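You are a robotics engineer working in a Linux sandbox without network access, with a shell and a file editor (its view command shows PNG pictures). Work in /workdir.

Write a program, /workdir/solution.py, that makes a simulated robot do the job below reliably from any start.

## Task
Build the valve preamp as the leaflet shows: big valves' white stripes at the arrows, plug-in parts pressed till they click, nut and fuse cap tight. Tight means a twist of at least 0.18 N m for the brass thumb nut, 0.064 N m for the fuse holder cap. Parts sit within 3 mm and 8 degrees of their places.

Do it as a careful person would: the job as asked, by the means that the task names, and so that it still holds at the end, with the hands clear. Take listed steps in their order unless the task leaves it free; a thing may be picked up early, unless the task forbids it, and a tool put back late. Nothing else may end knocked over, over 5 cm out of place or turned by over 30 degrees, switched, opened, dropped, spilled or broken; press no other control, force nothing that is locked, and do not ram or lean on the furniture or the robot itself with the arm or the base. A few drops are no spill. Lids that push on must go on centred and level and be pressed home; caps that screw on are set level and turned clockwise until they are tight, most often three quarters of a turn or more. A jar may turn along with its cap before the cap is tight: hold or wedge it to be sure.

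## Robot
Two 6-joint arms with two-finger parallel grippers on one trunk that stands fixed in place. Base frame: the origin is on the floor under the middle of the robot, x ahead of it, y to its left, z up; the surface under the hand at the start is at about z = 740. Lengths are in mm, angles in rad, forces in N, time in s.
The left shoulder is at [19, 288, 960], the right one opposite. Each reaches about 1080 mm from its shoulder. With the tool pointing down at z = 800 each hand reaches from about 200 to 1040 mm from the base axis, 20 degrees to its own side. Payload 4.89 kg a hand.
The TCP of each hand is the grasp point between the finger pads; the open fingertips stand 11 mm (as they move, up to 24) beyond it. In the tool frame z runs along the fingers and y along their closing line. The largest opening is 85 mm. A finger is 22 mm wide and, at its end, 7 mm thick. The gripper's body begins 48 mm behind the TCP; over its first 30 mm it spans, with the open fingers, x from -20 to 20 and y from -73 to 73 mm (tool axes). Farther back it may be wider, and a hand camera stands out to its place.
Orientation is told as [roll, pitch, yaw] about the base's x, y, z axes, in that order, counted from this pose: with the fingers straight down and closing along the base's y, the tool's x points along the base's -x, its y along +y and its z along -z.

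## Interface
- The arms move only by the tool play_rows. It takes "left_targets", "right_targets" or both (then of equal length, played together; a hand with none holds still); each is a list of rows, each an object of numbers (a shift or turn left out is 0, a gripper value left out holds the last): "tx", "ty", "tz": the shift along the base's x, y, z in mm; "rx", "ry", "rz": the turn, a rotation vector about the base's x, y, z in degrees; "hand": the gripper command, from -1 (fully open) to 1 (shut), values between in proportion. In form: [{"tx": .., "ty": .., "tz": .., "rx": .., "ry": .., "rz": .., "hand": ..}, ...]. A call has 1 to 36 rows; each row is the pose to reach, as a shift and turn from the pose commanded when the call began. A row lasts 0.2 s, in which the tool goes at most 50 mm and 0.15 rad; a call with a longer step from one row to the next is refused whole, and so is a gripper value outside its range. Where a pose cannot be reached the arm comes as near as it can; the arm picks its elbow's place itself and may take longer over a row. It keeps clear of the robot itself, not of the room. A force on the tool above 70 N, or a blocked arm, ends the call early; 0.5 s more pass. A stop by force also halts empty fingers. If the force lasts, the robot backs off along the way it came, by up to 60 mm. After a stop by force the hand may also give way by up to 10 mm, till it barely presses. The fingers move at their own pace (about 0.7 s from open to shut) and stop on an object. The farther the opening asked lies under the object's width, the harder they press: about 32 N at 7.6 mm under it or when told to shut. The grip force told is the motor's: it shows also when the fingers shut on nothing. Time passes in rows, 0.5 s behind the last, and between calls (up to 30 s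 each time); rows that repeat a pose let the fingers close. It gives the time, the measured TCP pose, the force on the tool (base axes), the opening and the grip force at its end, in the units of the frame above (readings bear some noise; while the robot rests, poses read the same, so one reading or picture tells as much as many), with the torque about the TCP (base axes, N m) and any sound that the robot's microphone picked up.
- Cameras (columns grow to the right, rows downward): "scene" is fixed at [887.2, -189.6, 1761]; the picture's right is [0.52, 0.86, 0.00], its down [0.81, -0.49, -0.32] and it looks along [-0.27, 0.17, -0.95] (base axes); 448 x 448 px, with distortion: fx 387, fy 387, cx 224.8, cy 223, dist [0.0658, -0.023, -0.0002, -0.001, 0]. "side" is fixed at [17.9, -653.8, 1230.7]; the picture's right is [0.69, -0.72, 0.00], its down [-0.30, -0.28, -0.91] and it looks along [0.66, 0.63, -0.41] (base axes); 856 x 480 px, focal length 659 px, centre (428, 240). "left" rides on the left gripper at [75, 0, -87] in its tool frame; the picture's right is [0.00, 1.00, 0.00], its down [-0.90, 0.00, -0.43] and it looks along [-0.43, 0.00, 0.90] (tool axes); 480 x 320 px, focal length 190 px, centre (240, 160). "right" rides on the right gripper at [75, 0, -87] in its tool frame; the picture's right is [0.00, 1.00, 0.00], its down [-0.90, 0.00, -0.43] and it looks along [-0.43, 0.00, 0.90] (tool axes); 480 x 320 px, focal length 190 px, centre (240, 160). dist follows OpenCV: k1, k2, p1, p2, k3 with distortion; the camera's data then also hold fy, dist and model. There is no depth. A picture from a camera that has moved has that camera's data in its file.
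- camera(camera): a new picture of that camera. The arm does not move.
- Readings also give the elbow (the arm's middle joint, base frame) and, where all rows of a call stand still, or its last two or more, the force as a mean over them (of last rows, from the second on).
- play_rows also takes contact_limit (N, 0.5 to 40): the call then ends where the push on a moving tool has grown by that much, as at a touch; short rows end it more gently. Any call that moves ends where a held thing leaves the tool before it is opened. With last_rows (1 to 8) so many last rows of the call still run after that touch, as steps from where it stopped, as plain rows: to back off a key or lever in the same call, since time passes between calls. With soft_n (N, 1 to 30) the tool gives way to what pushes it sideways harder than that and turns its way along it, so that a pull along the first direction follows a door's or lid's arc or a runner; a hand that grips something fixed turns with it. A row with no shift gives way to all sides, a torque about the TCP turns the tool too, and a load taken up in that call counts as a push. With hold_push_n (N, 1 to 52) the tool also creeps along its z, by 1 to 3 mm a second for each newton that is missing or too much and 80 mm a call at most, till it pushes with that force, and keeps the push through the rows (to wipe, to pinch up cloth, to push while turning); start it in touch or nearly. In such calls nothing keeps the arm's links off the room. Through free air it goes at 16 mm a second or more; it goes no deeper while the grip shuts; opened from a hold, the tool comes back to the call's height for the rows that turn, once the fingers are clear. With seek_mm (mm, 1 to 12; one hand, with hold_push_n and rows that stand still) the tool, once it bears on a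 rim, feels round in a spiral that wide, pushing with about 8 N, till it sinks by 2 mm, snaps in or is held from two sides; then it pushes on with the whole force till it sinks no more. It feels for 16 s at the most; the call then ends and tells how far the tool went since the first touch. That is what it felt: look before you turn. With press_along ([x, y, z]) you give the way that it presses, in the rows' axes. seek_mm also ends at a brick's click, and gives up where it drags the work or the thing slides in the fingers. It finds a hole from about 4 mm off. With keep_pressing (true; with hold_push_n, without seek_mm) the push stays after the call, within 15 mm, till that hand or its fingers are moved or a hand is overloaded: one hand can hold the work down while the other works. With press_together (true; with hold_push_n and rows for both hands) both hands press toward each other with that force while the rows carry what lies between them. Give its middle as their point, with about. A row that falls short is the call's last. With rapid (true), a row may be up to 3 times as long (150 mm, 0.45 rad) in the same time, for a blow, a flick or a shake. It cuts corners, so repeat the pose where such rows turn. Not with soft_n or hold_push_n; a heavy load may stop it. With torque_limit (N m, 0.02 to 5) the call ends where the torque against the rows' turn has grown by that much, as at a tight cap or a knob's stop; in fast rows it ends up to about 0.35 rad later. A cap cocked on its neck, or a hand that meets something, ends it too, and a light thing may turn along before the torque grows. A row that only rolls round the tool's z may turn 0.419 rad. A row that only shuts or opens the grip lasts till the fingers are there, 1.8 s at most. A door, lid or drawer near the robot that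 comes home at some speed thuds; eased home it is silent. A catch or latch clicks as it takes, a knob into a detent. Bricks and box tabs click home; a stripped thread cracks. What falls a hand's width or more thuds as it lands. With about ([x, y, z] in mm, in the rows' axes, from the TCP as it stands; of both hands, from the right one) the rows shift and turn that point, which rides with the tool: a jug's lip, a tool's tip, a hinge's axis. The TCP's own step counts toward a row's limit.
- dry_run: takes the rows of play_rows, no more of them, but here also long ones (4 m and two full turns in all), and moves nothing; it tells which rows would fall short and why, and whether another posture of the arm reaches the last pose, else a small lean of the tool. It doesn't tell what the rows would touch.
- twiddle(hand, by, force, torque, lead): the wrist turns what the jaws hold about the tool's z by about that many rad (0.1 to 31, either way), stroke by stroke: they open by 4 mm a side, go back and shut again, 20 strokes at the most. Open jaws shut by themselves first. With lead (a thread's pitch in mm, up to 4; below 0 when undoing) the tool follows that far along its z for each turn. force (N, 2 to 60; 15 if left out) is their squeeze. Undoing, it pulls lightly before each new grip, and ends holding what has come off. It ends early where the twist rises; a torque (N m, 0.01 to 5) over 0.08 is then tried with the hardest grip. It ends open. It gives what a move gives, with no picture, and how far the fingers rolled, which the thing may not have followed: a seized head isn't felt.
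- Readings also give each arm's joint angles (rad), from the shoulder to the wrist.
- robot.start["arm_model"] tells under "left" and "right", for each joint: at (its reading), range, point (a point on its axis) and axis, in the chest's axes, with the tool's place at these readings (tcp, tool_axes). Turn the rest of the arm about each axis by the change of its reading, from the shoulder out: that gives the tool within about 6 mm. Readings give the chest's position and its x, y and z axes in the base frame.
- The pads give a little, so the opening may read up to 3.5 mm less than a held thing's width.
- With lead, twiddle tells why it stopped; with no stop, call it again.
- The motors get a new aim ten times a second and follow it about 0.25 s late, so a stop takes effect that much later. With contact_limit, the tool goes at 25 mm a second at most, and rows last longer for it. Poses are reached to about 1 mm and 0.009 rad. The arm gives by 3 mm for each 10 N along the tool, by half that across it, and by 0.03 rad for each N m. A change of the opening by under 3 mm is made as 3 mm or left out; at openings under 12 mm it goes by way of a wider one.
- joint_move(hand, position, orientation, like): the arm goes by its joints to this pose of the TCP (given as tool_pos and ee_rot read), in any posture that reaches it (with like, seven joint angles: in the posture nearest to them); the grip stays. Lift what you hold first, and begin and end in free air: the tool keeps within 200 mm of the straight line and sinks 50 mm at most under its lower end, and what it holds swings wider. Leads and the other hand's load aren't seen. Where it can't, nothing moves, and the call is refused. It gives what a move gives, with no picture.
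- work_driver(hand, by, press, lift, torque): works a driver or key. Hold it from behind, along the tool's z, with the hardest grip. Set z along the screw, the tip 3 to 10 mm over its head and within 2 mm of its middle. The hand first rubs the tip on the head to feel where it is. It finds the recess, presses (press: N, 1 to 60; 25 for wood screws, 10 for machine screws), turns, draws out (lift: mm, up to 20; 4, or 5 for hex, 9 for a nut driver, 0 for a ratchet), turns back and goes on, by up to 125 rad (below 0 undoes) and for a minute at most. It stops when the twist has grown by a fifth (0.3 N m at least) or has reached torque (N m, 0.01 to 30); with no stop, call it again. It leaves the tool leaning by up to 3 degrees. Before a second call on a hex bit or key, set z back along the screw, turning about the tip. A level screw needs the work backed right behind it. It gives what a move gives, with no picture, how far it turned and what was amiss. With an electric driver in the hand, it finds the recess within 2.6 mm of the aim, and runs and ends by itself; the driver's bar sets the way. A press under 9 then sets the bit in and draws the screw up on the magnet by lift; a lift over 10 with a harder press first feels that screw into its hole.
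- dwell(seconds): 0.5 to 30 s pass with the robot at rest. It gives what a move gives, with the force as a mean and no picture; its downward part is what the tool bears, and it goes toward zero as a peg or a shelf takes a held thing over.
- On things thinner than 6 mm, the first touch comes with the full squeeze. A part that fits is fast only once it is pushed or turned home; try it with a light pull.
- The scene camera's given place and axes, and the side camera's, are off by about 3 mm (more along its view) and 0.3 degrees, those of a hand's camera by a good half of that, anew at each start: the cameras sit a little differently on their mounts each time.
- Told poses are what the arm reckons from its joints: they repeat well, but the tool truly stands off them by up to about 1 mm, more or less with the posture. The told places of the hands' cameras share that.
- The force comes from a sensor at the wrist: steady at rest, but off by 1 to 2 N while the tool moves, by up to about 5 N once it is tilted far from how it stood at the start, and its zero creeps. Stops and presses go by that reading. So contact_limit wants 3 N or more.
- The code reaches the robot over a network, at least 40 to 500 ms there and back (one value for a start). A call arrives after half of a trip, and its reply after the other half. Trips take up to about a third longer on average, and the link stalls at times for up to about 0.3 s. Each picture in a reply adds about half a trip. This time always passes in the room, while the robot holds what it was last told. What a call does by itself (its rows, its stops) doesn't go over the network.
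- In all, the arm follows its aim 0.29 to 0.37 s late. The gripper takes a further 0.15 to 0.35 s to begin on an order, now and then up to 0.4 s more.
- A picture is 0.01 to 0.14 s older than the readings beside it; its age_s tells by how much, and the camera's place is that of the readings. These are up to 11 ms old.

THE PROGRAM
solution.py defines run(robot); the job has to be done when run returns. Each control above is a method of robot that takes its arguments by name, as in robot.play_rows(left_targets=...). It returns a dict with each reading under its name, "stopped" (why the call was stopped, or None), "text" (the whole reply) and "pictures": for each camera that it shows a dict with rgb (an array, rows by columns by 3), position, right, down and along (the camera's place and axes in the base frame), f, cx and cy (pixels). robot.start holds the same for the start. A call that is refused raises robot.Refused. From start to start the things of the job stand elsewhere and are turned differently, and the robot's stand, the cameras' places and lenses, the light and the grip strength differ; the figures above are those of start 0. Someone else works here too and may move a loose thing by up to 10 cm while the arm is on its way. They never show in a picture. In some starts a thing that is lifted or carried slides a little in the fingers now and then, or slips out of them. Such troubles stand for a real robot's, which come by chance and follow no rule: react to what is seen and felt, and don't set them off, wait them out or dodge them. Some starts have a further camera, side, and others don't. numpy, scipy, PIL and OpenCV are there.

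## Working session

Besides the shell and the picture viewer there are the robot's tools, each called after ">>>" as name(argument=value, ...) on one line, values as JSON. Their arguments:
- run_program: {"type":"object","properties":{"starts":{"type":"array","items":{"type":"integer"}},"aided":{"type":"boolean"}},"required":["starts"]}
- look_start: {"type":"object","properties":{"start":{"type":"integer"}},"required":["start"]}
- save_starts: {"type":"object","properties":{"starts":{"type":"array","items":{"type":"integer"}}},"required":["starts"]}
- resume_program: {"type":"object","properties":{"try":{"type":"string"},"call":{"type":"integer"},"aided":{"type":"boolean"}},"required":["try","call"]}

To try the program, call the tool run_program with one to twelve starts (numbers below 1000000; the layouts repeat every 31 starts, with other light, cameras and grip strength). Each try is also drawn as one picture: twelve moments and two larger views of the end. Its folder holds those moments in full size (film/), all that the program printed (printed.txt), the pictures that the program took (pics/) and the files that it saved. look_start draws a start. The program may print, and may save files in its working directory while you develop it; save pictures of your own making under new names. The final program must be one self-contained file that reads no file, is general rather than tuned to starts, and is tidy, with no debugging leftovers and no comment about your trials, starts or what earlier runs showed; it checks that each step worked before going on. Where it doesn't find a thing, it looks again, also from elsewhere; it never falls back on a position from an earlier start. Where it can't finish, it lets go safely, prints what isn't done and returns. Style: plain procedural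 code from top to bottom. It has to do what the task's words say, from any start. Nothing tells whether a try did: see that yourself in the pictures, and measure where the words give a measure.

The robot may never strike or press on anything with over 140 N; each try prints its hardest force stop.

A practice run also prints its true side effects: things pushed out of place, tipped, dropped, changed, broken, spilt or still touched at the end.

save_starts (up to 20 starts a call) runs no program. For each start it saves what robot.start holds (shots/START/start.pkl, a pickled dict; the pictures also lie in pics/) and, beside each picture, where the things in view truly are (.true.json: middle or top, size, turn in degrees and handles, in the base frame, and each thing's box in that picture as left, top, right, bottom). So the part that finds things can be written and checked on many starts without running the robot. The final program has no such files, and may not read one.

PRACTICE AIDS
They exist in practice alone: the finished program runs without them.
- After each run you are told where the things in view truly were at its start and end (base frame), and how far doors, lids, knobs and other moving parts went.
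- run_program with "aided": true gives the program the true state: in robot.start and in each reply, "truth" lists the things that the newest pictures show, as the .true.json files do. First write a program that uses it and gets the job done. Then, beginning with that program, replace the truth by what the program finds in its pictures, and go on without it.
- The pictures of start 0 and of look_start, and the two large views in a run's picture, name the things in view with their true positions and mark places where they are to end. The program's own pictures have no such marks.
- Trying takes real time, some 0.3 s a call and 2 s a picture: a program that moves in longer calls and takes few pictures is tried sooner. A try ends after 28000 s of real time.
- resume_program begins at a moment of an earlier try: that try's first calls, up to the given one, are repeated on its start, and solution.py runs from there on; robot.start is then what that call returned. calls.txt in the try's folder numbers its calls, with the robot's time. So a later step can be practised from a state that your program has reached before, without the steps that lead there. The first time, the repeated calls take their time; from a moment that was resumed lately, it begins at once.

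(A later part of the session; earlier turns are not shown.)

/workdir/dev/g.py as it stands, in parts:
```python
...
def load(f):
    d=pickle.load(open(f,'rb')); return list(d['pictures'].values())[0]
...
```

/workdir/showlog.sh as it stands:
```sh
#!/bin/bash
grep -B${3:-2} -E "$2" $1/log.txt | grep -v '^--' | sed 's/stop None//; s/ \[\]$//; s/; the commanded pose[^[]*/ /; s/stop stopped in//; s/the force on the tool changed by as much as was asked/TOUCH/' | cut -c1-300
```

```bash
cd /workdir; for s in 0 23 3 31; do echo == $s; ./showlog.sh runs/008_start$s "HEIGHT" ; grep TRUTH runs/008_start$s/log.txt | cut -c7-140; done;  grep -A2 grip runs/008_start0/log.txt | head -12 | cut -c1-150
```

```text
== 0
36 go {'hold_push_n': 26, 'seek_mm': 4} t 70.2  ['the left tool went since the first touch: [-2.8, 1.3, -0.9]']
     l [708.5, -116.1, 885.6] [-0.012, -0.012, -0.017] F [4.7, -4.4, 7.8] T [-0.21, -0.24, 0.0] w 28.1 31.6
HEIGHT out2 3.0
37 go {'hold_push_n': 8} t 72.0 
     l [708.7, -115.7, 885.5] [-0.005, -0.01, -0.45] F [4.3, -3.5, 7.4] T [-0.21, -0.24, -0.01] w 28.1 31.4
HEIGHT turn 2.9
38 go {'hold_push_n': 8} t 73.7 
     l [708.5, -115.0, 885.6] [0.004, -0.016, -0.883] F [3.2, -2.7, 7.9] T [-0.12, -0.18, 0.0] w 28.1 31.7
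HEIGHT turn 3.0
39 go {'hold_push_n': 8} t 75.5 
     l [709.2, -115.0, 885.7] [0.01, -0.007, -1.321] F [3.7, -2.5, 8.3] T [-0.03, -0.32, -0.01] w 28.1 31.5
HEIGHT turn 3.1
40 go {'hold_push_n': 8} t 77.2 
     l [709.4, -115.0, 885.8] [0.019, -0.002, -1.756] F [4.2, -3.4, 7.5] T [-0.08, -0.46, 0.01] w 28.1 31.6
HEIGHT turn 3.2
41 go {'hold_push_n': 8} t 78.9 
     l [709.7, -115.3, 885.8] [0.023, 0.011, -2.194] F [4.3, -3.2, 7.2] T [-0.11, -0.37, -0.01] w 28.1 32.1
HEIGHT turn 3.2
42 go {'hold_push_n': 8} t 80.6 
     l [708.7, -115.9, 885.7] [0.019, 0.017, -2.634] F [4.3, -3.4, 6.6] T [-0.14, -0.36, -0.02] w 28.1 31.9
HEIGHT turn 3.1
output valve [([665.0, -201.0, 764.0], 69.0, 91), ([709.0, -117.0, 844.0], 165.0, 3)]
output valve [([665.0, -201.0, 764.0], 69.0, 91), ([709.0, -116.0, 844.0], 140.0, 3)]
output valve [([665.0, -201.0, 764.0], 69.0, 91), ([709.0, -116.0, 844.0], 115.0, 3)]
output valve [([665.0, -201.0, 764.0], 69.0, 91), ([710.0, -115.0, 844.0], 90.0, 3)]
output valve [([665.0, -201.0, 764.0], 69.0, 91), ([710.0, -115.0, 844.0], 65.0, 3)]
output valve [([665.0, -201.0, 764.0], 69.0, 91), ([711.0, -116.0, 844.0], 40.0, 2)]
output valve [([665.0, -201.0, 764.0], 69.0, 91), ([710.0, -116.0, 844.0], 15.0, 1)]
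== 23
27 go {'hold_push_n': 26, 'seek_mm': 4} t 63.3  ['the right tool went since the first touch: [0.0, 0.6, 3.4]']
     r [565.1, 115.9, 904.6] [0.0, -0.007, -0.707] F [1.9, -2.2, 7.8] T [-0.07, 0.0, 0.0] w 30.8 42.1
HEIGHT rect 8.3
50 go {'hold_push_n': 26, 'seek_mm': 4} t 120.0  ['the right tool went since the first touch: [-0.5, 2.6, -1.0]']
     r [562.0, 52.4, 888.7] [0.019, 0.005, 3.004] F [2.1, -8.7, 8.7] T [-0.52, 0.01, 0.0] w 28.1 41.8
HEIGHT out1 6.7
74 go {'hold_push_n': 26, 'seek_mm': 4} t 169.1  row 5 (right hand): it sank and bears again, or is held from two sides ['the right tool went since the first touch: [0.0, 1.9, -1.9]', 'heard: snap']
     r [484.0, 71.1, 857.0] [-0.047, 0.004, 0.009] F [2.1, -1.9, -0.1] T [0.25, 0.08, 0.08] w 20.7 41.6
HEIGHT in1 4.8
97 go {'contact_limit': 4} t 206.7 
     r [483.8, 68.7, 875.4] [0.004, 0.0, 0.0] F [0.4, -0.1, -0.1] T [0.03, 0.04, 0.0] w 28.4 41.4
HEIGHT in1 13.5
98 go {'hold_push_n': 26, 'seek_mm': 3} t 210.4  row 5 (right hand): it sank and bears again, or is held from two sides ['the right tool went since the first touch: [1.2, 0.8, -8.0]', 'heard: snap']
     r [485.0, 69.5, 864.3] [-0.002, -0.007, -0.002] F [0.9, -0.4, 0.7] T [0.01, 0.12, -0.06] w 28.4 41.8
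HEIGHT in1 2.4
rectifier valve [([565.0, 116.0, 851.0], -87.0, 1)]
output valve [([563.0, 52.0, 844.0], -82.0, 2), ([-7735.0, 729.0, -60001.0], -24.0, 92)]
small input valve [([484.0, 70.0, 827.0], 110.0, 2), ([455.0, -173.0, 777.0], -82.0, 0)]
valve shield [([485.0, 69.0, 828.0], -17.0, 0), ([367.0, -205.0, 780.0], 51.0, 0)]
== 3
27 go {'hold_push_n': 26, 'seek_mm': 4} t 63.9  row 5 (right hand): it sank and bears again, or is held from two sides ['the right tool went since the first touch: [0.2, -0.6, -1.3]', 'heard: snap']
     r [475.5, -84.5, 829.8] [0.016, 0.004, 0.0] F [0.6, 0.1, 0.6] T [-0.08, 0.0, 0.16] w 29.2 35.8
HEIGHT knob 5.0
large gain knob [([475.0, -84.0, 810.0], -146.0, 0)]
== 31
17 go {'contact_limit': 4} t 33.9  row 2 (left hand): TOUCH 
     l [706.2, 90.5, 816.7] [0.001, -0.002, 0.002] F [-0.3, 0.6, 0.3] T [-0.07, 0.02, 0.01] w 56.1 25.5
HEIGHT rubber transformer pad 2.1
27 go {'contact_limit': 4} t 52.8  row 2 (left hand): TOUCH 
     l [706.7, 91.0, 829.5] [0.002, 0.0, -0.007] F [-0.3, 0.3, -2.4] T [-0.06, -0.03, 0.01] w 56.5 27.8
HEIGHT ring transformer 6.1
39 go {'contact_limit': 4} t 72.8  row 1 (left hand): TOUCH 
     l [706.1, 91.5, 867.5] [-0.005, 0.0, 0.002] F [-0.1, 0.3, -1.2] T [-0.03, 0.0, 0.0] w 50.0 25.4
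HEIGHT steel clamp disc 53.8
49 go {'contact_limit': 3} t 91.9  row 1 (left hand): TOUCH 
     l [705.9, 90.9, 860.6] [-0.002, -0.005, 1.744] F [0.1, 0.0, 0.5] T [0.02, 0.03, 0.01] w 16.0 0.1
HEIGHT nut 39.3
50  {'hold_push_n': 3, 'torque_limit': 0.1} t 95.7 
     l [705.5, 92.0, 860.8] [0.0, 0.001, -2.967] F [-0.4, -0.9, 2.8] T [0.06, -0.05, 0.01] w 16.0 0.2
HEIGHT nut 39.5
54  {'hold_push_n': 3, 'torque_limit': 0.1} t 106.9  row 6 (left hand): the torque grew by the amount asked 
     l [705.4, 91.0, 860.9] [-0.005, 0.0, -0.345] F [-0.6, -0.1, 0.0] T [0.01, -0.04, -0.01] w 5.7 28.7
HEIGHT nut 39.6
55 twiddle t 124.7  ['fingers rolled: 3.002', 'strokes: 3']
     l [705.2, 91.1, 861.2] [-0.003, -0.003, -1.243] F [0.0, 0.2, -0.9] T [-0.03, 0.01, 0.0] w 12.8 0.0
HEIGHT nut 39.9
rubber transformer pad [([706.0, 91.0, 799.0], -89.0, 0)]
ring transformer [([706.0, 91.0, 816.0], 137.0, 0)]
steel clamp disc [([705.0, 90.0, 834.0], -88.0, 0)]
brass thumb nut [([564.0, 252.0, 755.0], -179.0, 0)]
brass thumb nut [([564.0, 252.0, 755.0], -179.0, 0)]
brass thumb nut [([564.0, 252.0, 755.0], -179.0, 0)]
brass thumb nut [([564.0, 252.0, 755.0], -179.0, 0)]
brass thumb nut [([564.0, 252.0, 755.0], -179.0, 0)]
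12 grip0  t 21.7 stop None []
     r [671.4, -381.1, 779.0] [-0.007, -0.003, 1.605] F [0.1, -0.1, 0.3] T [0.06, 0.0, 0.0] w 30.4 32.1
13 go  t 23.2 stop None []
--
18 grip  t 29.4 stop None []
     r [540.1, -66.0, 955.6] [-0.002, -0.782, 1.578] F [0.1, -3.5, -0.8] T [0.17, 0.12, -0.01] w 30.4 31.8
     l [540.4, -20.3, 980.1] [-0.785, 0.003, -0.002] F [1.0, 2.2, 0.2] T [0.22, 0.0, -0.11] w 28.5 32.3
19 grip  t 30.7 stop None []
     r [540.6, -65.2, 955.6] [-0.002, -0.782, 1.578] F [0.2, -1.3, -1.3] T [0.27, 0.09, -0.01] w 46.0 0.0
     l [540.3, -20.8, 980.0] [-0.789, 0.003, -0.002] F [1.5, 0.0, 0.5] T [0.03, 0.07, -0.16] w 28.5 31.7
--
43 grip44  t 82.4 stop None []
```

```bash
cd /workdir; ls; ls dev runs; wc -l dev/*.py
```

```text
dev
pics
runs
shots
showlog.sh
solution.py
start0
tmp
zoom.py
dev:
cal1.py
cal2.py
g.py
vis.py
x1.py
x2.py
x3.py
x4.py
x5.py
xc.py
xlib.py

runs:
003_start0
004_start0
005_start0
005_start19
005_start3
005_start5
006_start0
007_start0
008_start0
008_start23
008_start3
008_start31
   28 dev/cal1.py
   10 dev/cal2.py
   19 dev/g.py
   67 dev/vis.py
   17 dev/x1.py
   14 dev/x2.py
   25 dev/x3.py
   28 dev/x4.py
   64 dev/x5.py
   36 dev/xc.py
   88 dev/xlib.py
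  396 total
```

```bash
cd /workdir; cat dev/xlib.py dev/vis.py
```

```text
import numpy as np, cv2, time, pickle
from scipy.spatial.transform import Rotation as Rot
R0=np.diag([-1.,1,-1]); CAM=np.array([75.,0,-87]); UP=np.array([0,0,1.])
S={}
def log(*a):
    with open('log.txt','a') as f: print(*a,file=f)
def tool_R(rpy): return Rot.from_euler('xyz',rpy).as_matrix()@R0
def rot(ax,deg): return Rot.from_rotvec(np.array(ax,float)/np.linalg.norm(ax)*np.radians(deg)).as_matrix()
def down(yaw): return rot(UP,yaw)@R0
def pose(h):
    r=S['r']; return np.array(r[h+'_tool_pos'],float),tool_R(r[h+'_ee_rot'])
def note(r,tag='',hs=()):
    if 't' in r: S['r']=r
    S['n']=S.get('n',0)+1
    known=('t','chest position','chest axes')
    extra=[l for l in r['text'].split('\n') if not l.startswith(('left_','right_','t:','chest','left joints','right joints','taken','stops so','stopped in'))]
    log(S['n'],tag,'t',r.get('t'),'stop',r['stopped'],extra)
    for h in hs: log('    ',h[0],r[h+'_tool_pos'],r[h+'_ee_rot'],'F',r[h+'_wrist_force'],'T',r[h+'_torque'],'w',r[h+'_gripper_width'],r[h+'_gripper_force'])
    return r
def init(robot):
    S['robot']=robot; S['t0']=time.time(); S['r']=robot.start
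    S['model']=robot.start.get('arm_model') or pickle.load(open('/workdir/shots/0/start.pkl','rb'))['arm_model']
    S['cmd']={h:pose(h) for h in('left','right')}
def fk(h,q):
    m=S['model'][h]; R=np.eye(3); t=np.array([0,0,960.]); cols=[]
    for i in (0,1,3,4,5,6):
        a=np.array(m['axis'][i]); p=np.array(m['point'][i]); cols.append((R@a,R@p+t))
        Q=Rot.from_rotvec(a/np.linalg.norm(a)*(q[len(cols)-1]-m['at'][i])).as_matrix(); t=t+R@(p-Q@p); R=R@Q
    p=R@m['tcp']+t
    return p,R@np.array(m['tool_axes']).T,np.array([np.r_[np.cross(a,p-o)/300,a] for a,o in cols]).T
def joints(h): return np.delete(S['r'][h+'_joint angles'],2)
def ik(h,p,R,q):
    q=q.copy()
    for _ in range(60):
        p1,R1,J=fk(h,q); e=np.r_[(p-p1)/300,Rot.from_matrix(R@R1.T).as_rotvec()]
        if np.linalg.norm(e)<1e-5: break
        d=J.T@np.linalg.solve(J@J.T+1e-3*np.eye(6),e); q+=d/max(1,np.abs(d).max()/.4)
    q[5]=(q[5]+np.pi)%(2*np.pi)-np.pi
    return q
def home(h,p,R):
    s=1 if h=='right' else -1
    q=np.array([s*np.arctan2(p[1]+420*s,p[0]-60)-.25,.3,1.5,1.8,1.57,0.])
    R1=fk(h,q)[1]; M=R1.T@R; a=np.arctan2(M[1,0]-M[0,1],M[0,0]+M[1,1]); q[5]=a*s
    return ik(h,np.array(p,float),R,q)
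def sync(h): S['cmd'][h]=pose(h)
def send(paths,hand=None,tag='',**kw):
    A={}
    for h,P in paths.items():
        p0,Ra=S['cmd'][h]; rows=[]
        for p,R in P:
            t=p-p0; w=np.degrees(Rot.from_matrix(R@Ra.T).as_rotvec())
            row=dict(tx=t[0],ty=t[1],tz=t[2],rx=w[0],ry=w[1],rz=w[2])
            g=hand.get(h) if isinstance(hand,dict) else hand
            if g is not None: row['hand']=np.clip(1-g/42.5,-1,1)
            rows.append({k:float(v) for k,v in row.items()})
        A[h+'_targets']=rows
    r=note(S['robot'].play_rows(**A,**kw),tag+' '+str(kw or ''),paths)
    for h,P in paths.items():
        S['cmd'][h]=P[-1]
        if r['stopped'] or 'hold_push_n' in kw or 'soft_n' in kw: sync('left'); sync('right')
    return r
def go2(T,hand=None,step=45,hold=0,tag='go',**kw):
    n=1; D={}
    for h,(p,R) in T.items():
        if p is not None and R is not None and not kw: sync(h)
        p0,Ra=S['cmd'][h]; p=p0 if p is None else np.array(p,float); R=Ra if R is None else R
        if Rot.from_matrix(R@Ra.T).magnitude()<.2:
            rv=Rot.from_matrix(R@Ra.T).as_rotvec(); f=lambda a,rv=rv,Ra=Ra:Rot.from_rotvec(rv*a).as_matrix()@Ra
        else:
            q0=ik(h,p0,Ra,joints(h)); q1=home(h,p,R); f=lambda a,h=h,q0=q0,q1=q1,R=R:R if a>=1 else fk(h,q0+(q1-q0)*a)[1]
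        Rs=[f(a) for a in np.linspace(0,1,11)]; ang=10*max(Rot.from_matrix(b@a.T).magnitude() for a,b in zip(Rs,Rs[1:]))
        n=int(max(n,np.ceil(np.linalg.norm(p-p0)/step),np.ceil(ang/.14))); D[h]=(p0,p,f)
    P={h:[(p0+(p-p0)*min(1,i/n),f(min(1,i/n))) for i in range(1,n+1+hold)] for h,(p0,p,f) in D.items()}
    for k in range(0,n+hold,36):
        r=send({h:v[k:k+36] for h,v in P.items()},hand,tag,**kw)
        if r['stopped']: break
    return r
def go(h,p=None,R=None,**kw): return go2({h:(p,R)},**kw)
def by(h,d,**kw): return go(h,S['cmd'][h][0]+np.array(d,float),None,**kw)
def grip(h,w): return go(h,hand=w,tag='grip%g'%w)
def dwell(h,s=.5): return note(S['robot'].dwell(seconds=s),'dwell',[h])
def snap(c,name):
    r=note(S['robot'].camera(camera=c),'cam '+name); r['read']={k:v for k,v in S['r'].items() if k!='pictures'}
    pickle.dump(r,open(name+'.pkl','wb')); return r
def things(name): return [t for t in S['robot'].start['truth'] if t['name']==name]
def tip(w): return 11+np.sqrt(57.5**2-(w/2-5.7)**2)-44
def frame(z,x):
    z=np.array(z,float)/np.linalg.norm(z); x=np.array(x,float); x-=z*(x@z); x/=np.linalg.norm(x); return np.c_[x,np.cross(z,x),z]
import numpy as np, cv2
from scipy.spatial.transform import Rotation as Rot
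UP=np.array([0,0,1.])
def unit(v): return np.asarray(v,float)/np.linalg.norm(v)
def turn(rv): return cv2.Rodrigues(np.asarray(rv,float))[0]
def make_view(p):
    img=cv2.GaussianBlur(p['rgb'].astype(np.float32),(0,0),.7)
    level=cv2.GaussianBlur(img.mean(2),(0,0),6)+25
    gx=cv2.Scharr(img,cv2.CV_32F,1,0)/32; gy=cv2.Scharr(img,cv2.CV_32F,0,1)/32
    xx,xy,yy=((a*b).mean(2)/level**2 for a,b in((gx,gx),(gx,gy),(gy,gy)))
    M=np.array([p['right'],p['down'],p['along']],float)
    return dict(rgb=p['rgb'],img=img,edge=np.dstack([xx-yy,2*xy,xx+yy]),told=(np.array(p['position'],float),M),eye=np.array(p['position'],float),M=M,f=p['f'],c=np.array([p['cx']-.5,p['cy']-.5]))
def remount(v,m):
    eye,M=v['told']; return dict(v,eye=eye+m[:3]@M,M=turn(m[3:])@M)
def project(v,X):
    d=(X-v['eye'])@v['M'].T
    return v['c']+v['f']*d[...,:2]/np.maximum(d[...,2:],1)
def sample(img,uv,how=cv2.INTER_LINEAR):
    return cv2.remap(img,uv.astype(np.float32),None,how)
def across(a):
    e=unit(np.cross(a,[.31,.22,.92] if abs(a@[.31,.22,.92])<.9 else [.9,.3,-.3])); return e,np.cross(a,e)
def circle(c,r,n=24):
    t=np.arange(n)*2*np.pi/n; e=np.c_[np.cos(t),np.sin(t),0*t]
    return c+r*e,np.cross(UP,e),np.ones(n)
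def line(a,b,n):
    a=np.array(a,float); b=np.array(b,float)
    return a+(b-a)*((np.arange(n)+.5)/n)[:,None],np.tile(unit(b-a),(n,1)),np.ones(n)
def join(parts): return [np.concatenate(c) for c in zip(*parts)]
def fit(outlines,x,spread,reaches=(4,2.5,1.5,1,.7),mean=None):
    x=np.array(x,float); spread=np.array(spread,float); mean=x.copy() if mean is None else mean
    for reach in reaches:
        now=outlines(x); steps=np.minimum(spread,1)*1e-2
        moved=[outlines(x+np.eye(len(x))[k]*steps[k]) for k in range(len(x))]
        s=np.arange(-np.ceil(2*reach+1),np.ceil(2*reach+1)+.1,.5); J=[];P=[];W=[];Q=[]
        for i,(v,X,T,w) in enumerate(now):
            uv=project(v,X); t=project(v,X+T*.1)-uv; t/=np.linalg.norm(t,axis=1,keepdims=True)+1e-9; n=t[:,::-1]*[1,-1]
            e=sample(v['edge'],uv[:,None]+s[:,None]*n[:,None],cv2.INTER_CUBIC)
            g=np.sqrt(np.maximum(e[...,0]*(n[:,:1]**2-n[:,1:]**2)+e[...,1]*2*n[:,:1]*n[:,1:],0))
            a,b,c=g[:,:-2],g[:,1:-1],g[:,2:]; peak=(b>a)&(b>=c)
            P.append(s[1:-1]+peak*.25*(a-c)/np.minimum(a-2*b+c,-1e-9))
            Q.append(peak*b**2/(b**2+.04**2)*(b**2/(np.abs(e[:,1:-1,2])+1e-6)).clip(0,1)**2)
            h,wd=v['img'].shape[:2]
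            W.append(w*((uv>2)&(uv<[wd-3,h-3])).all(1))
            J.append(np.stack([((project(m[i][0],m[i][1])-uv)*n).sum(1)/st for m,st in zip(moved,steps)],1))
        J,P,Q,W=map(np.concatenate,(J,P,Q,W)); d=np.zeros(len(x))
        for _ in range(4):
            k=Q*np.exp(-.5*((P-(J@d)[:,None])/reach)**2); tot=k.sum(1); w=W*tot/(tot+.15)/max(reach,1)**2
            goal=(k*P).sum(1)/(tot+1e-9)
            d=np.linalg.solve((J.T*w)@J+np.diag(spread**-2.),(J.T*w)@goal+(mean-x)*spread**-2.)
        x+=d
    hit=(Q*np.exp(-.5*((P-(J@d)[:,None])/.7)**2)).max(1)
    return x,(hit*W).sum()/(W.sum()+1e-9),hit,W
def outline(cans,foot,axis,eye,gap=4.):
    """cans: h0,h1,r0,r1, weights of lower rim, sides, upper rim"""
    d=eye-foot; he=d@axis; e1=d-he*axis; de=np.linalg.norm(e1)+1e-9; e1=e1/de; e2=np.cross(axis,e1); parts=[]
    for h0,h1,r0,r1,w0,ws,w1 in cans:
        k=(r1-r0)/(h1-h0); c=(r0+k*(he-h0))/de
        for h,r,w,facing in((h0,r0,w0,he<h0),(h1,r1,w1,he>h1)):
            if w:
                t=(np.arange(20)+.5)*np.pi/10; e=np.outer(np.cos(t),e1)+np.outer(np.sin(t),e2)
                parts.append((foot+h*axis+r*e,np.outer(np.cos(t),e2)-np.outer(np.sin(t),e1),w*r/12.7*(facing|(np.cos(t)>c))))
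        if ws:
            for s in(-1,1):
                e=np.clip(c,-1,1)*e1+s*np.sqrt(max(0,1-c*c))*e2
                X,T,W=line(foot+h0*axis+r0*e,foot+h1*axis+r1*e,6)
                parts.append((X,T,W*ws*(h1-h0)/24*(abs(c)<1)*de/np.hypot(de,he-(h0+h1)/2)))
    return join(parts)
```

```bash
cd /workdir; cat dev/xc.py dev/x5.py dev/g.py showlog.sh zoom.py
```

```text
SITES=dict(bolt=(-100,43),rect=(-20,45),out1=(45,45),out2=(108,45),c1=(-68,-35),c2=(-21,-35),in1=(28,-35),in2=(77,-35),fuse=(-120,-40),knob=(124,-40))
def chassis_lines():
    P=[]
    for n,h,r in [('rect',13,16.5),('out1',13,16.5),('out2',13,16.5),('c1',12.3,15.7),('c2',12.3,15.7),('in1',9.4,11.8),('in2',9.4,11.8),('in1',8.4,6.2),('in2',8.4,6.2),('rect',12.3,4.2),('out1',12.3,4.2),('out2',12.3,4.2)]:
        P.append(circle(np.r_[SITES[n],h],r,int(r*1.5)))
    a,b=149.6,84.6
    return join(P+[line([-a,-b,-1],[a,-b,-1],40),line([-a,b,-1],[a,b,-1],40),line([a,-b,-1],[a,b,-1],24),line([-a,-b,-1],[-a,b,-1],24)])
CX,CT,CW=chassis_lines()
def view(h,name): return make_view(snap(h,name)['pictures'][h])
def calibrate(h):
    t=things('preamp chassis')[0]; c=np.array(t['centre']); V=[]
    for yaw in (-80,80,0):
        go(h,[c[0],c[1],910],down(yaw),hold=1); V.append(view(h,'cal_%s%d'%(h,yaw)))
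    def out(x):
        Z=turn([0,0,x[3]]); return [(remount(v,x[4:]),CX@Z.T+x[:3],CT@Z.T,CW) for v in V]
    x,s,_,_=fit(out,np.r_[c[:2],795,np.radians(t['yaw']),np.zeros(6)],[3,3,1,.02,2,2,2,.005,.005,.005])
    log('calib',h,x.round(4),s); S['m'+h]=x[4:]; S['ch']=x[:4]
def relocate(h,name):
    v=remount(view(h,name),S['m'+h])
    def out(x):
        Z=turn([0,0,x[3]]); return [(v,CX@Z.T+x[:3],CT@Z.T,CW)]
    x,s,_,_=fit(out,S['ch'],[2,2,.5,.01],(2.5,1.5,1,.7)); log('chassis',x.round(3),round(s,2)); S['ch']=x
def site(n,hh=0): return S['ch'][:3]+turn([0,0,S['ch'][3]])@np.r_[SITES[n],hh]
def settle(h,p,R):
    go(h,p,R,hold=1)
    for i in range(2):
        e=p-pose(h)[0]
        if np.linalg.norm(e[:2])<.35: break
        by(h,e)
def pick(h,name,w,depth,i=0,yaw=0,squeeze=10):
    t=things(name)[i]; p=np.array(t['centre']); p[2]=t['foot_top_z'][1]-depth+tip(w)
    go(h,p+[0,0,130],down(yaw),hand=min(85,w+20)); go(h,p,down(yaw),hold=1); grip(h,max(0,w-squeeze)); by(h,[0,0,150])
    return p[2]-t['foot_top_z'][0]
def above(h,n,drop,hh,yaw=0):
    go(h,site(n,hh+drop+30),down(yaw),hold=1); relocate(h,'at_'+n+str(S['n'])); settle(h,site(n,hh+drop+4),down(yaw))
def height(h,drop,tag): log('HEIGHT',tag,round(pose(h)[0][2]-drop-S['ch'][2],1))
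import os
def T(name,i=0):
    t=[t for t in S['r']['truth'] if t['name']==name]; log('TRUTH',name,[(a['centre'],a['yaw'],a['tilt']) for a in t])
H=np.array([540,-20,980.])
def vpose(h): return frame([0,1 if h=='right' else -1,-1],[-1,0,0])
def shows(b,name,dist,back=45):
    a='left' if b=='right' else 'right'; RB=vpose(b); RA=frame(vpose(a)[:,2],RB[:,2])
    go2({b:(H,RB),a:(H+RB[:,2]*dist-RA[:,2]*back,RA)},hold=1)
    snap(b,name+'_own')
    for k in range(4):
        if k:
            p,R=S['cmd'][b]; s=1 if b=='left' else -1
            send({b:[(p,R@rot(UP,s*(-180 if k==2 else 90)*j/8*(1 if k<3 else -1))) for j in (1,2,3,4,5,6,7,8,8)]})
        snap(a,name+'_%d'%k)
    go(a,[500,380 if a=='left' else -380,1050],R0)
def handover(name,i,direction,w,L,ha,depth):
    a,b='right','left'; t=things(name)[i]; ax=np.array([np.cos(np.radians(direction)),np.sin(np.radians(direction)),0])
    p=np.array(t['centre'])+ax*(ha-L/2)+UP*(tip(w)-9); R=frame(-UP,-ax)
    go(a,p+UP*130,R,hand=w+16); snap(a,name[:4]+'_lying'); go(a,p,R,hold=1); grip(a,0); by(a,[0,0,150])
    RB=vpose(b); RA=frame(vpose(a)[:,2],RB[:,2]); top=H+RB[:,2]*(tip(w)-depth)
    go2({a:(top+RB[:,2]*(L-ha)-RA[:,2]*(tip(w)-9),RA),b:(H-RB[:,2]*70,RB)},hand={b:w+16},hold=1)
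    snap(b,name[:4]+'_offer_b'); snap(a,name[:4]+'_offer_a')
    go(b,H,RB,hold=1); go2({a:(None,None),b:(None,None)},hand={b:0},tag='grip'); go2({a:(None,None),b:(None,None)},hand={a:w+16},tag='grip')
    by(a,-RA[:,2]*45); return L-depth+tip(w)
def plug(h,n,d,hh,yaw,name,w):
    above(h,n,d,hh,yaw); by(h,[0,0,-2]); go(h,hold=4,hold_push_n=26,seek_mm=4); height(h,d,n); T(name)
def run(robot):
    init(robot); s=int(os.getcwd().split('start')[-1])
    if s==0:
        go('right',[500,-380,1050],R0); calibrate('left'); go('left',[500,350,1050],R0)
        d=handover('output valve',1,92,30,90,38,26); shows('left','out',35)
        go('left',site('out2',190),R0); plug('left','out2',d,12,0,'output valve',30)
        for k in range(6):
            go('left',None,rot(UP,-25)@S['cmd']['left'][1],hold=1,hold_push_n=8); height('left',d,'turn'); T('output valve')
        grip('left',44); by('left',[0,0,80]); go('left',[500,350,1050],R0)
        d=handover('rectifier valve',0,8,40,104,45,22); shows('left','rect',45)
    if s==23:
        h='right'; go('left',[500,380,1050],R0); calibrate(h)
        for name,w,depth,n,err in [('rectifier valve',30,26,'rect',0),('output valve',30,26,'out1',12)]:
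            d=pick(h,name,w,depth,squeeze=30); shows(h,n,40); go(h,site(n,210),R0)
            plug(h,n,d,12,things('preamp chassis')[0]['yaw']-things(name)[0]['yaw']+err+(360 if things(name)[0]['yaw']>90 else 0),name,w); grip(h,46); by(h,[0,0,100])
        for name,w,depth,n,hh in [('small input valve',21,22,'in1',10),('valve shield',29,18,'in1',58)]:
            d=pick(h,name,w,depth,squeeze=30); shows(h,name[:4],20); go(h,site(n,210),R0)
            if 'shield' in name:
                above(h,n,d,hh); by(h,[0,0,-48],contact_limit=4); height(h,d,n); go(h,hold=4,hold_push_n=26,seek_mm=3); height(h,d,n); T(name)
            else: plug(h,n,d,hh,0,name,w)
            grip(h,w+8); by(h,[0,0,100])
    if s==3:
        h='right'; go('left',[500,380,1050],R0); calibrate(h)
        d=pick(h,'large gain knob',30,13,yaw=0,squeeze=30); shows(h,'knob',5); go(h,site('knob',150),R0)
        plug(h,'knob',d,16,0,'large gain knob',30); grip(h,44); by(h,[0,0,100]); snap(h,'knob_on')
    if s==31:
        h='left'; go('right',[500,-380,1050],R0); calibrate(h)
        for name,w,depth,seat in [('rubber transformer pad',56,5,0),('ring transformer',57,22,4),('steel clamp disc',50,9,34)]:
            d=pick(h,name,w,depth); above(h,'bolt',d,56)
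            by(h,[0,0,-(60-seat)-1],contact_limit=4); height(h,d,name); grip(h,w+14); by(h,[0,0,80]); T(name)
        n='brass thumb nut'; d=pick(h,n,26,11); above(h,'bolt',d,56,yaw=100)
        by(h,[0,0,-24],contact_limit=3); height(h,d,'nut'); T(n)
        for i in range(8):
            p,R=S['cmd'][h]
            r=send({h:[(p,R@rot(UP,22.5*j)) for j in range(1,13)]},hold_push_n=3,torque_limit=.1); height(h,d,'nut'); T(n)
            if r['stopped']: break
            grip(h,36); T(n); p,R=S['cmd'][h]; send({h:[(p,R@rot(UP,-22.5*j)) for j in range(1,13)]}); grip(h,0)
        r=note(robot.twiddle(hand=h,by=3,force=30,torque=.23,lead=1.),'twiddle',[h]); height(h,d,'nut'); T(n)
import numpy as np, cv2, pickle
from scipy.spatial.transform import Rotation as Rot
def load(f):
    d=pickle.load(open(f,'rb')); return list(d['pictures'].values())[0]
def proj(p,X):
    d=np.asarray(X,float)-p['position']; z=d@p['along']
    return np.stack([p['cx']+p['f']*(d@p['right'])/z,p['cy']+p['f']*(d@p['down'])/z],-1)
def ray(p,u,v):
    r=p['along']+p['right']*(u-p['cx'])/p['f']+p['down']*(v-p['cy'])/p['f']; return r/np.linalg.norm(r)
def tri(obs):
    A=np.zeros((3,3)); b=np.zeros(3)
    for p,u,v in obs:
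        r=ray(p,u,v); M=np.eye(3)-np.outer(r,r); A+=M; b+=M@p['position']
    X=np.linalg.solve(A,b); return X,max(np.linalg.norm(proj(p,X)-[u,v]) for p,u,v in obs)
def rot(ax,deg): return Rot.from_rotvec(np.array(ax,float)/np.linalg.norm(ax)*np.radians(deg)).as_matrix()
def warp(p,o,ex,ey,w,h,s):
    i,j=np.meshgrid((np.arange(int(w*s))+.5)/s-w/2,(np.arange(int(h*s))+.5)/s-h/2)
    uv=proj(p,o+i[...,None]*ex+j[...,None]*ey).astype(np.float32)
    return cv2.remap(p['rgb'],uv[...,0],uv[...,1],cv2.INTER_CUBIC)
#!/bin/bash
grep -B${3:-2} -E "$2" $1/log.txt | grep -v '^--' | sed 's/stop None//; s/ \[\]$//; s/; the commanded pose[^[]*/ /; s/stop stopped in//; s/the force on the tool changed by as much as was asked/TOUCH/' | cut -c1-300
import sys,cv2
f=sys.argv[1]; im=cv2.imread(f)
if len(sys.argv)>3:
    l,t,r,b=map(int,sys.argv[3:7]); im=im[t:b,l:r]
s=float(sys.argv[2])
im=cv2.resize(im,None,fx=s,fy=s,interpolation=cv2.INTER_CUBIC)
cv2.imwrite(sys.argv[7] if len(sys.argv)>7 else 'tmp/z.png',im)
```

```bash
cd /workdir; ls runs/008_start23 runs/008_start23/film runs/008_start0 runs/008_start3; grep -n TRUTH runs/008_start23/log.txt | cut -c1-250; cat runs/008_start23/calls.txt | head -80
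```

```text
runs/008_start0:
at_out232.pkl
cal_left-80.pkl
cal_left0.pkl
cal_left80.pkl
calls.txt
film
film.png
log.txt
out_0.pkl
out_1.pkl
out_2.pkl
out_3.pkl
out_own.pkl
outp_lying.pkl
outp_offer_a.pkl
outp_offer_b.pkl
pics
printed.txt
rect_0.pkl
rect_1.pkl
rect_2.pkl
rect_3.pkl
rect_lying.pkl
rect_offer_a.pkl
rect_offer_b.pkl
rect_own.pkl
solution.py

runs/008_start23:
at_in168.pkl
at_in192.pkl
at_out145.pkl
at_rect23.pkl
cal_right-80.pkl
cal_right0.pkl
cal_right80.pkl
calls.txt
film
film.png
log.txt
out1_0.pkl
out1_1.pkl
out1_2.pkl
out1_3.pkl
out1_own.pkl
pics
printed.txt
rect_0.pkl
rect_1.pkl
rect_2.pkl
rect_3.pkl
rect_own.pkl
smal_0.pkl
smal_1.pkl
smal_2.pkl
smal_3.pkl
smal_own.pkl
solution.py
valv_0.pkl
valv_1.pkl
valv_2.pkl
valv_3.pkl
valv_own.pkl

runs/008_start23/film:
00_0s.png
01_16s.png
02_30s.png
03_63s.png
04_77s.png
05_88s.png
06_99s.png
07_128s.png
08_145s.png
09_179s.png
10_199s.png
11_213s.png

runs/008_start3:
at_knob23.pkl
cal_right-80.pkl
cal_right0.pkl
cal_right80.pkl
calls.txt
film
film.png
knob_0.pkl
knob_1.pkl
knob_2.pkl
knob_3.pkl
knob_on.pkl
knob_own.pkl
log.txt
pics
printed.txt
solution.py
51:TRUTH rectifier valve [([565.0, 116.0, 851.0], -87.0, 1)]
95:TRUTH output valve [([563.0, 52.0, 844.0], -82.0, 2), ([-7735.0, 729.0, -60001.0], -24.0, 92)]
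141:TRUTH small input valve [([484.0, 70.0, 827.0], 110.0, 2), ([455.0, -173.0, 777.0], -82.0, 0)]
188:TRUTH valve shield [([485.0, 69.0, 828.0], -17.0, 0), ([367.0, -205.0, 780.0], 51.0, 0)]
1 1.9 s play_rows
2 4.8 s play_rows
3 5.0 s camera
4 10.1 s play_rows
5 10.2 s camera
6 13.3 s play_rows
7 13.4 s camera
8 15.7 s play_rows
9 17.3 s play_rows
10 18.8 s play_rows
11 20.4 s play_rows
12 23.9 s play_rows
13 24.1 s camera
14 24.3 s camera
15 27.0 s play_rows
16 27.1 s camera
17 29.9 s play_rows
18 30.0 s camera
19 32.3 s play_rows
20 32.4 s camera
21 35.9 s play_rows
22 41.0 s play_rows
23 43.0 s play_rows
24 43.1 s camera
25 44.4 s play_rows
26 45.4 s play_rows
27 63.3 s play_rows
28 65.1 s play_rows
29 66.4 s play_rows
30 68.4 s play_rows
31 70.0 s play_rows
32 71.5 s play_rows
33 73.1 s play_rows
34 76.7 s play_rows
35 76.8 s camera
36 77.0 s camera
37 79.7 s play_rows
38 79.8 s camera
39 82.4 s play_rows
40 82.6 s camera
41 84.8 s play_rows
42 85.0 s camera
43 88.4 s play_rows
44 93.6 s play_rows
45 99.0 s play_rows
46 99.1 s camera
47 100.4 s play_rows
48 101.3 s play_rows
49 102.3 s play_rows
50 120.0 s play_rows
51 121.8 s play_rows
52 123.2 s play_rows
53 128.3 s play_rows
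54 129.9 s play_rows
55 131.4 s play_rows
56 133.0 s play_rows
57 136.6 s play_rows
58 136.7 s camera
59 137.0 s camera
60 139.6 s play_rows
61 139.7 s camera
62 142.4 s play_rows
63 142.5 s camera
64 144.7 s play_rows
65 144.9 s camera
66 148.3 s play_rows
67 153.6 s play_rows
68 155.2 s play_rows
69 155.3 s camera
70 156.6 s play_rows
71 157.5 s play_rows
72 158.5 s play_rows
73 159.4 s play_rows
74 169.1 s play_rows
75 170.4 s play_rows
76 171.8 s play_rows
77 173.5 s play_rows
78 175.1 s play_rows
79 177.2 s play_rows
80 178.8 s play_rows
```

View /workdir/start0/pics/000_scene.png

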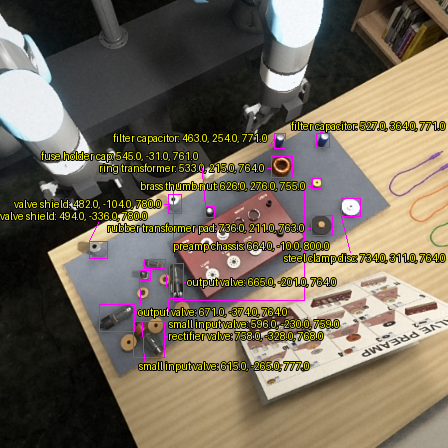

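View /workdir/start0/pics/000_side.png

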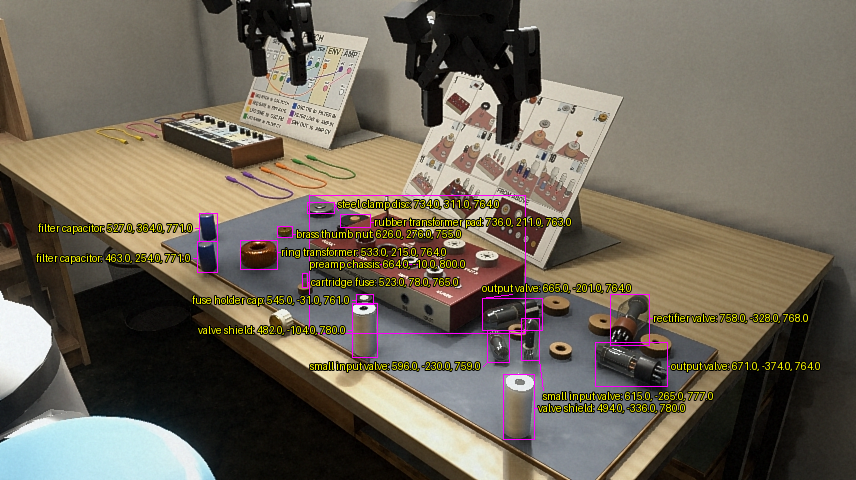

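```bash
cd /workdir; python3 -c "
import pickle,glob,numpy as np,cv2
def truths(f):
    d=pickle.load(open(f,'rb')); return [(t['centre'],t['yaw'],t['tilt']) for t in d.get('truth',[]) if t['name']=='output valve']
s=pickle.load(open('shots/23/start.pkl','rb'))
import json
print([(t['name'],t['centre'],t['yaw'],t['tilt']) for t in json.load(open('shots/23/pics/000_scene.true.json')) ] if isinstance(json.load(open('shots/23/pics/000_scene.true.json')),list) else json.load(open('shots/23/pics/000_scene.true.json')).keys())
for n in ['cal_right-80','cal_right80','cal_right0','rect_own','rect_0','rect_3','at_rect23']:
    d=pickle.load(open('runs/008_start23/'+n+'.pkl','rb'))
    print(n,[(t['centre'],t['yaw'],t['tilt']) for t in d['read'].get('truth',[]) if t['name']=='output valve'])
"; ls shots/23/pics
```

```text
dict_keys(['time_s', 'things'])
cal_right-80 [([650.0, -120.0, 785.0], 108.0, 0), ([617.0, -311.0, 764.0], -58.0, 91)]
cal_right80 [([650.0, -120.0, 785.0], 108.0, 0), ([617.0, -311.0, 764.0], -58.0, 91)]
cal_right0 [([650.0, -120.0, 785.0], 108.0, 0), ([617.0, -311.0, 764.0], -58.0, 91)]
rect_own [([650.0, -120.0, 785.0], 108.0, 0), ([-7735.0, 729.0, -60001.0], -24.0, 92)]
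rect_0 [([650.0, -120.0, 785.0], 108.0, 0), ([-7735.0, 729.0, -60001.0], -24.0, 92)]
rect_3 [([650.0, -120.0, 785.0], 108.0, 0), ([-7735.0, 729.0, -60001.0], -24.0, 92)]
at_rect23 [([650.0, -120.0, 785.0], 108.0, 0), ([-7735.0, 729.0, -60001.0], -24.0, 92)]
000_left.json
000_left.png
000_left.true.json
000_right.json
000_right.png
000_right.true.json
000_scene.json
000_scene.png
000_scene.true.json
000_side.json
000_side.png
000_side.true.json
```

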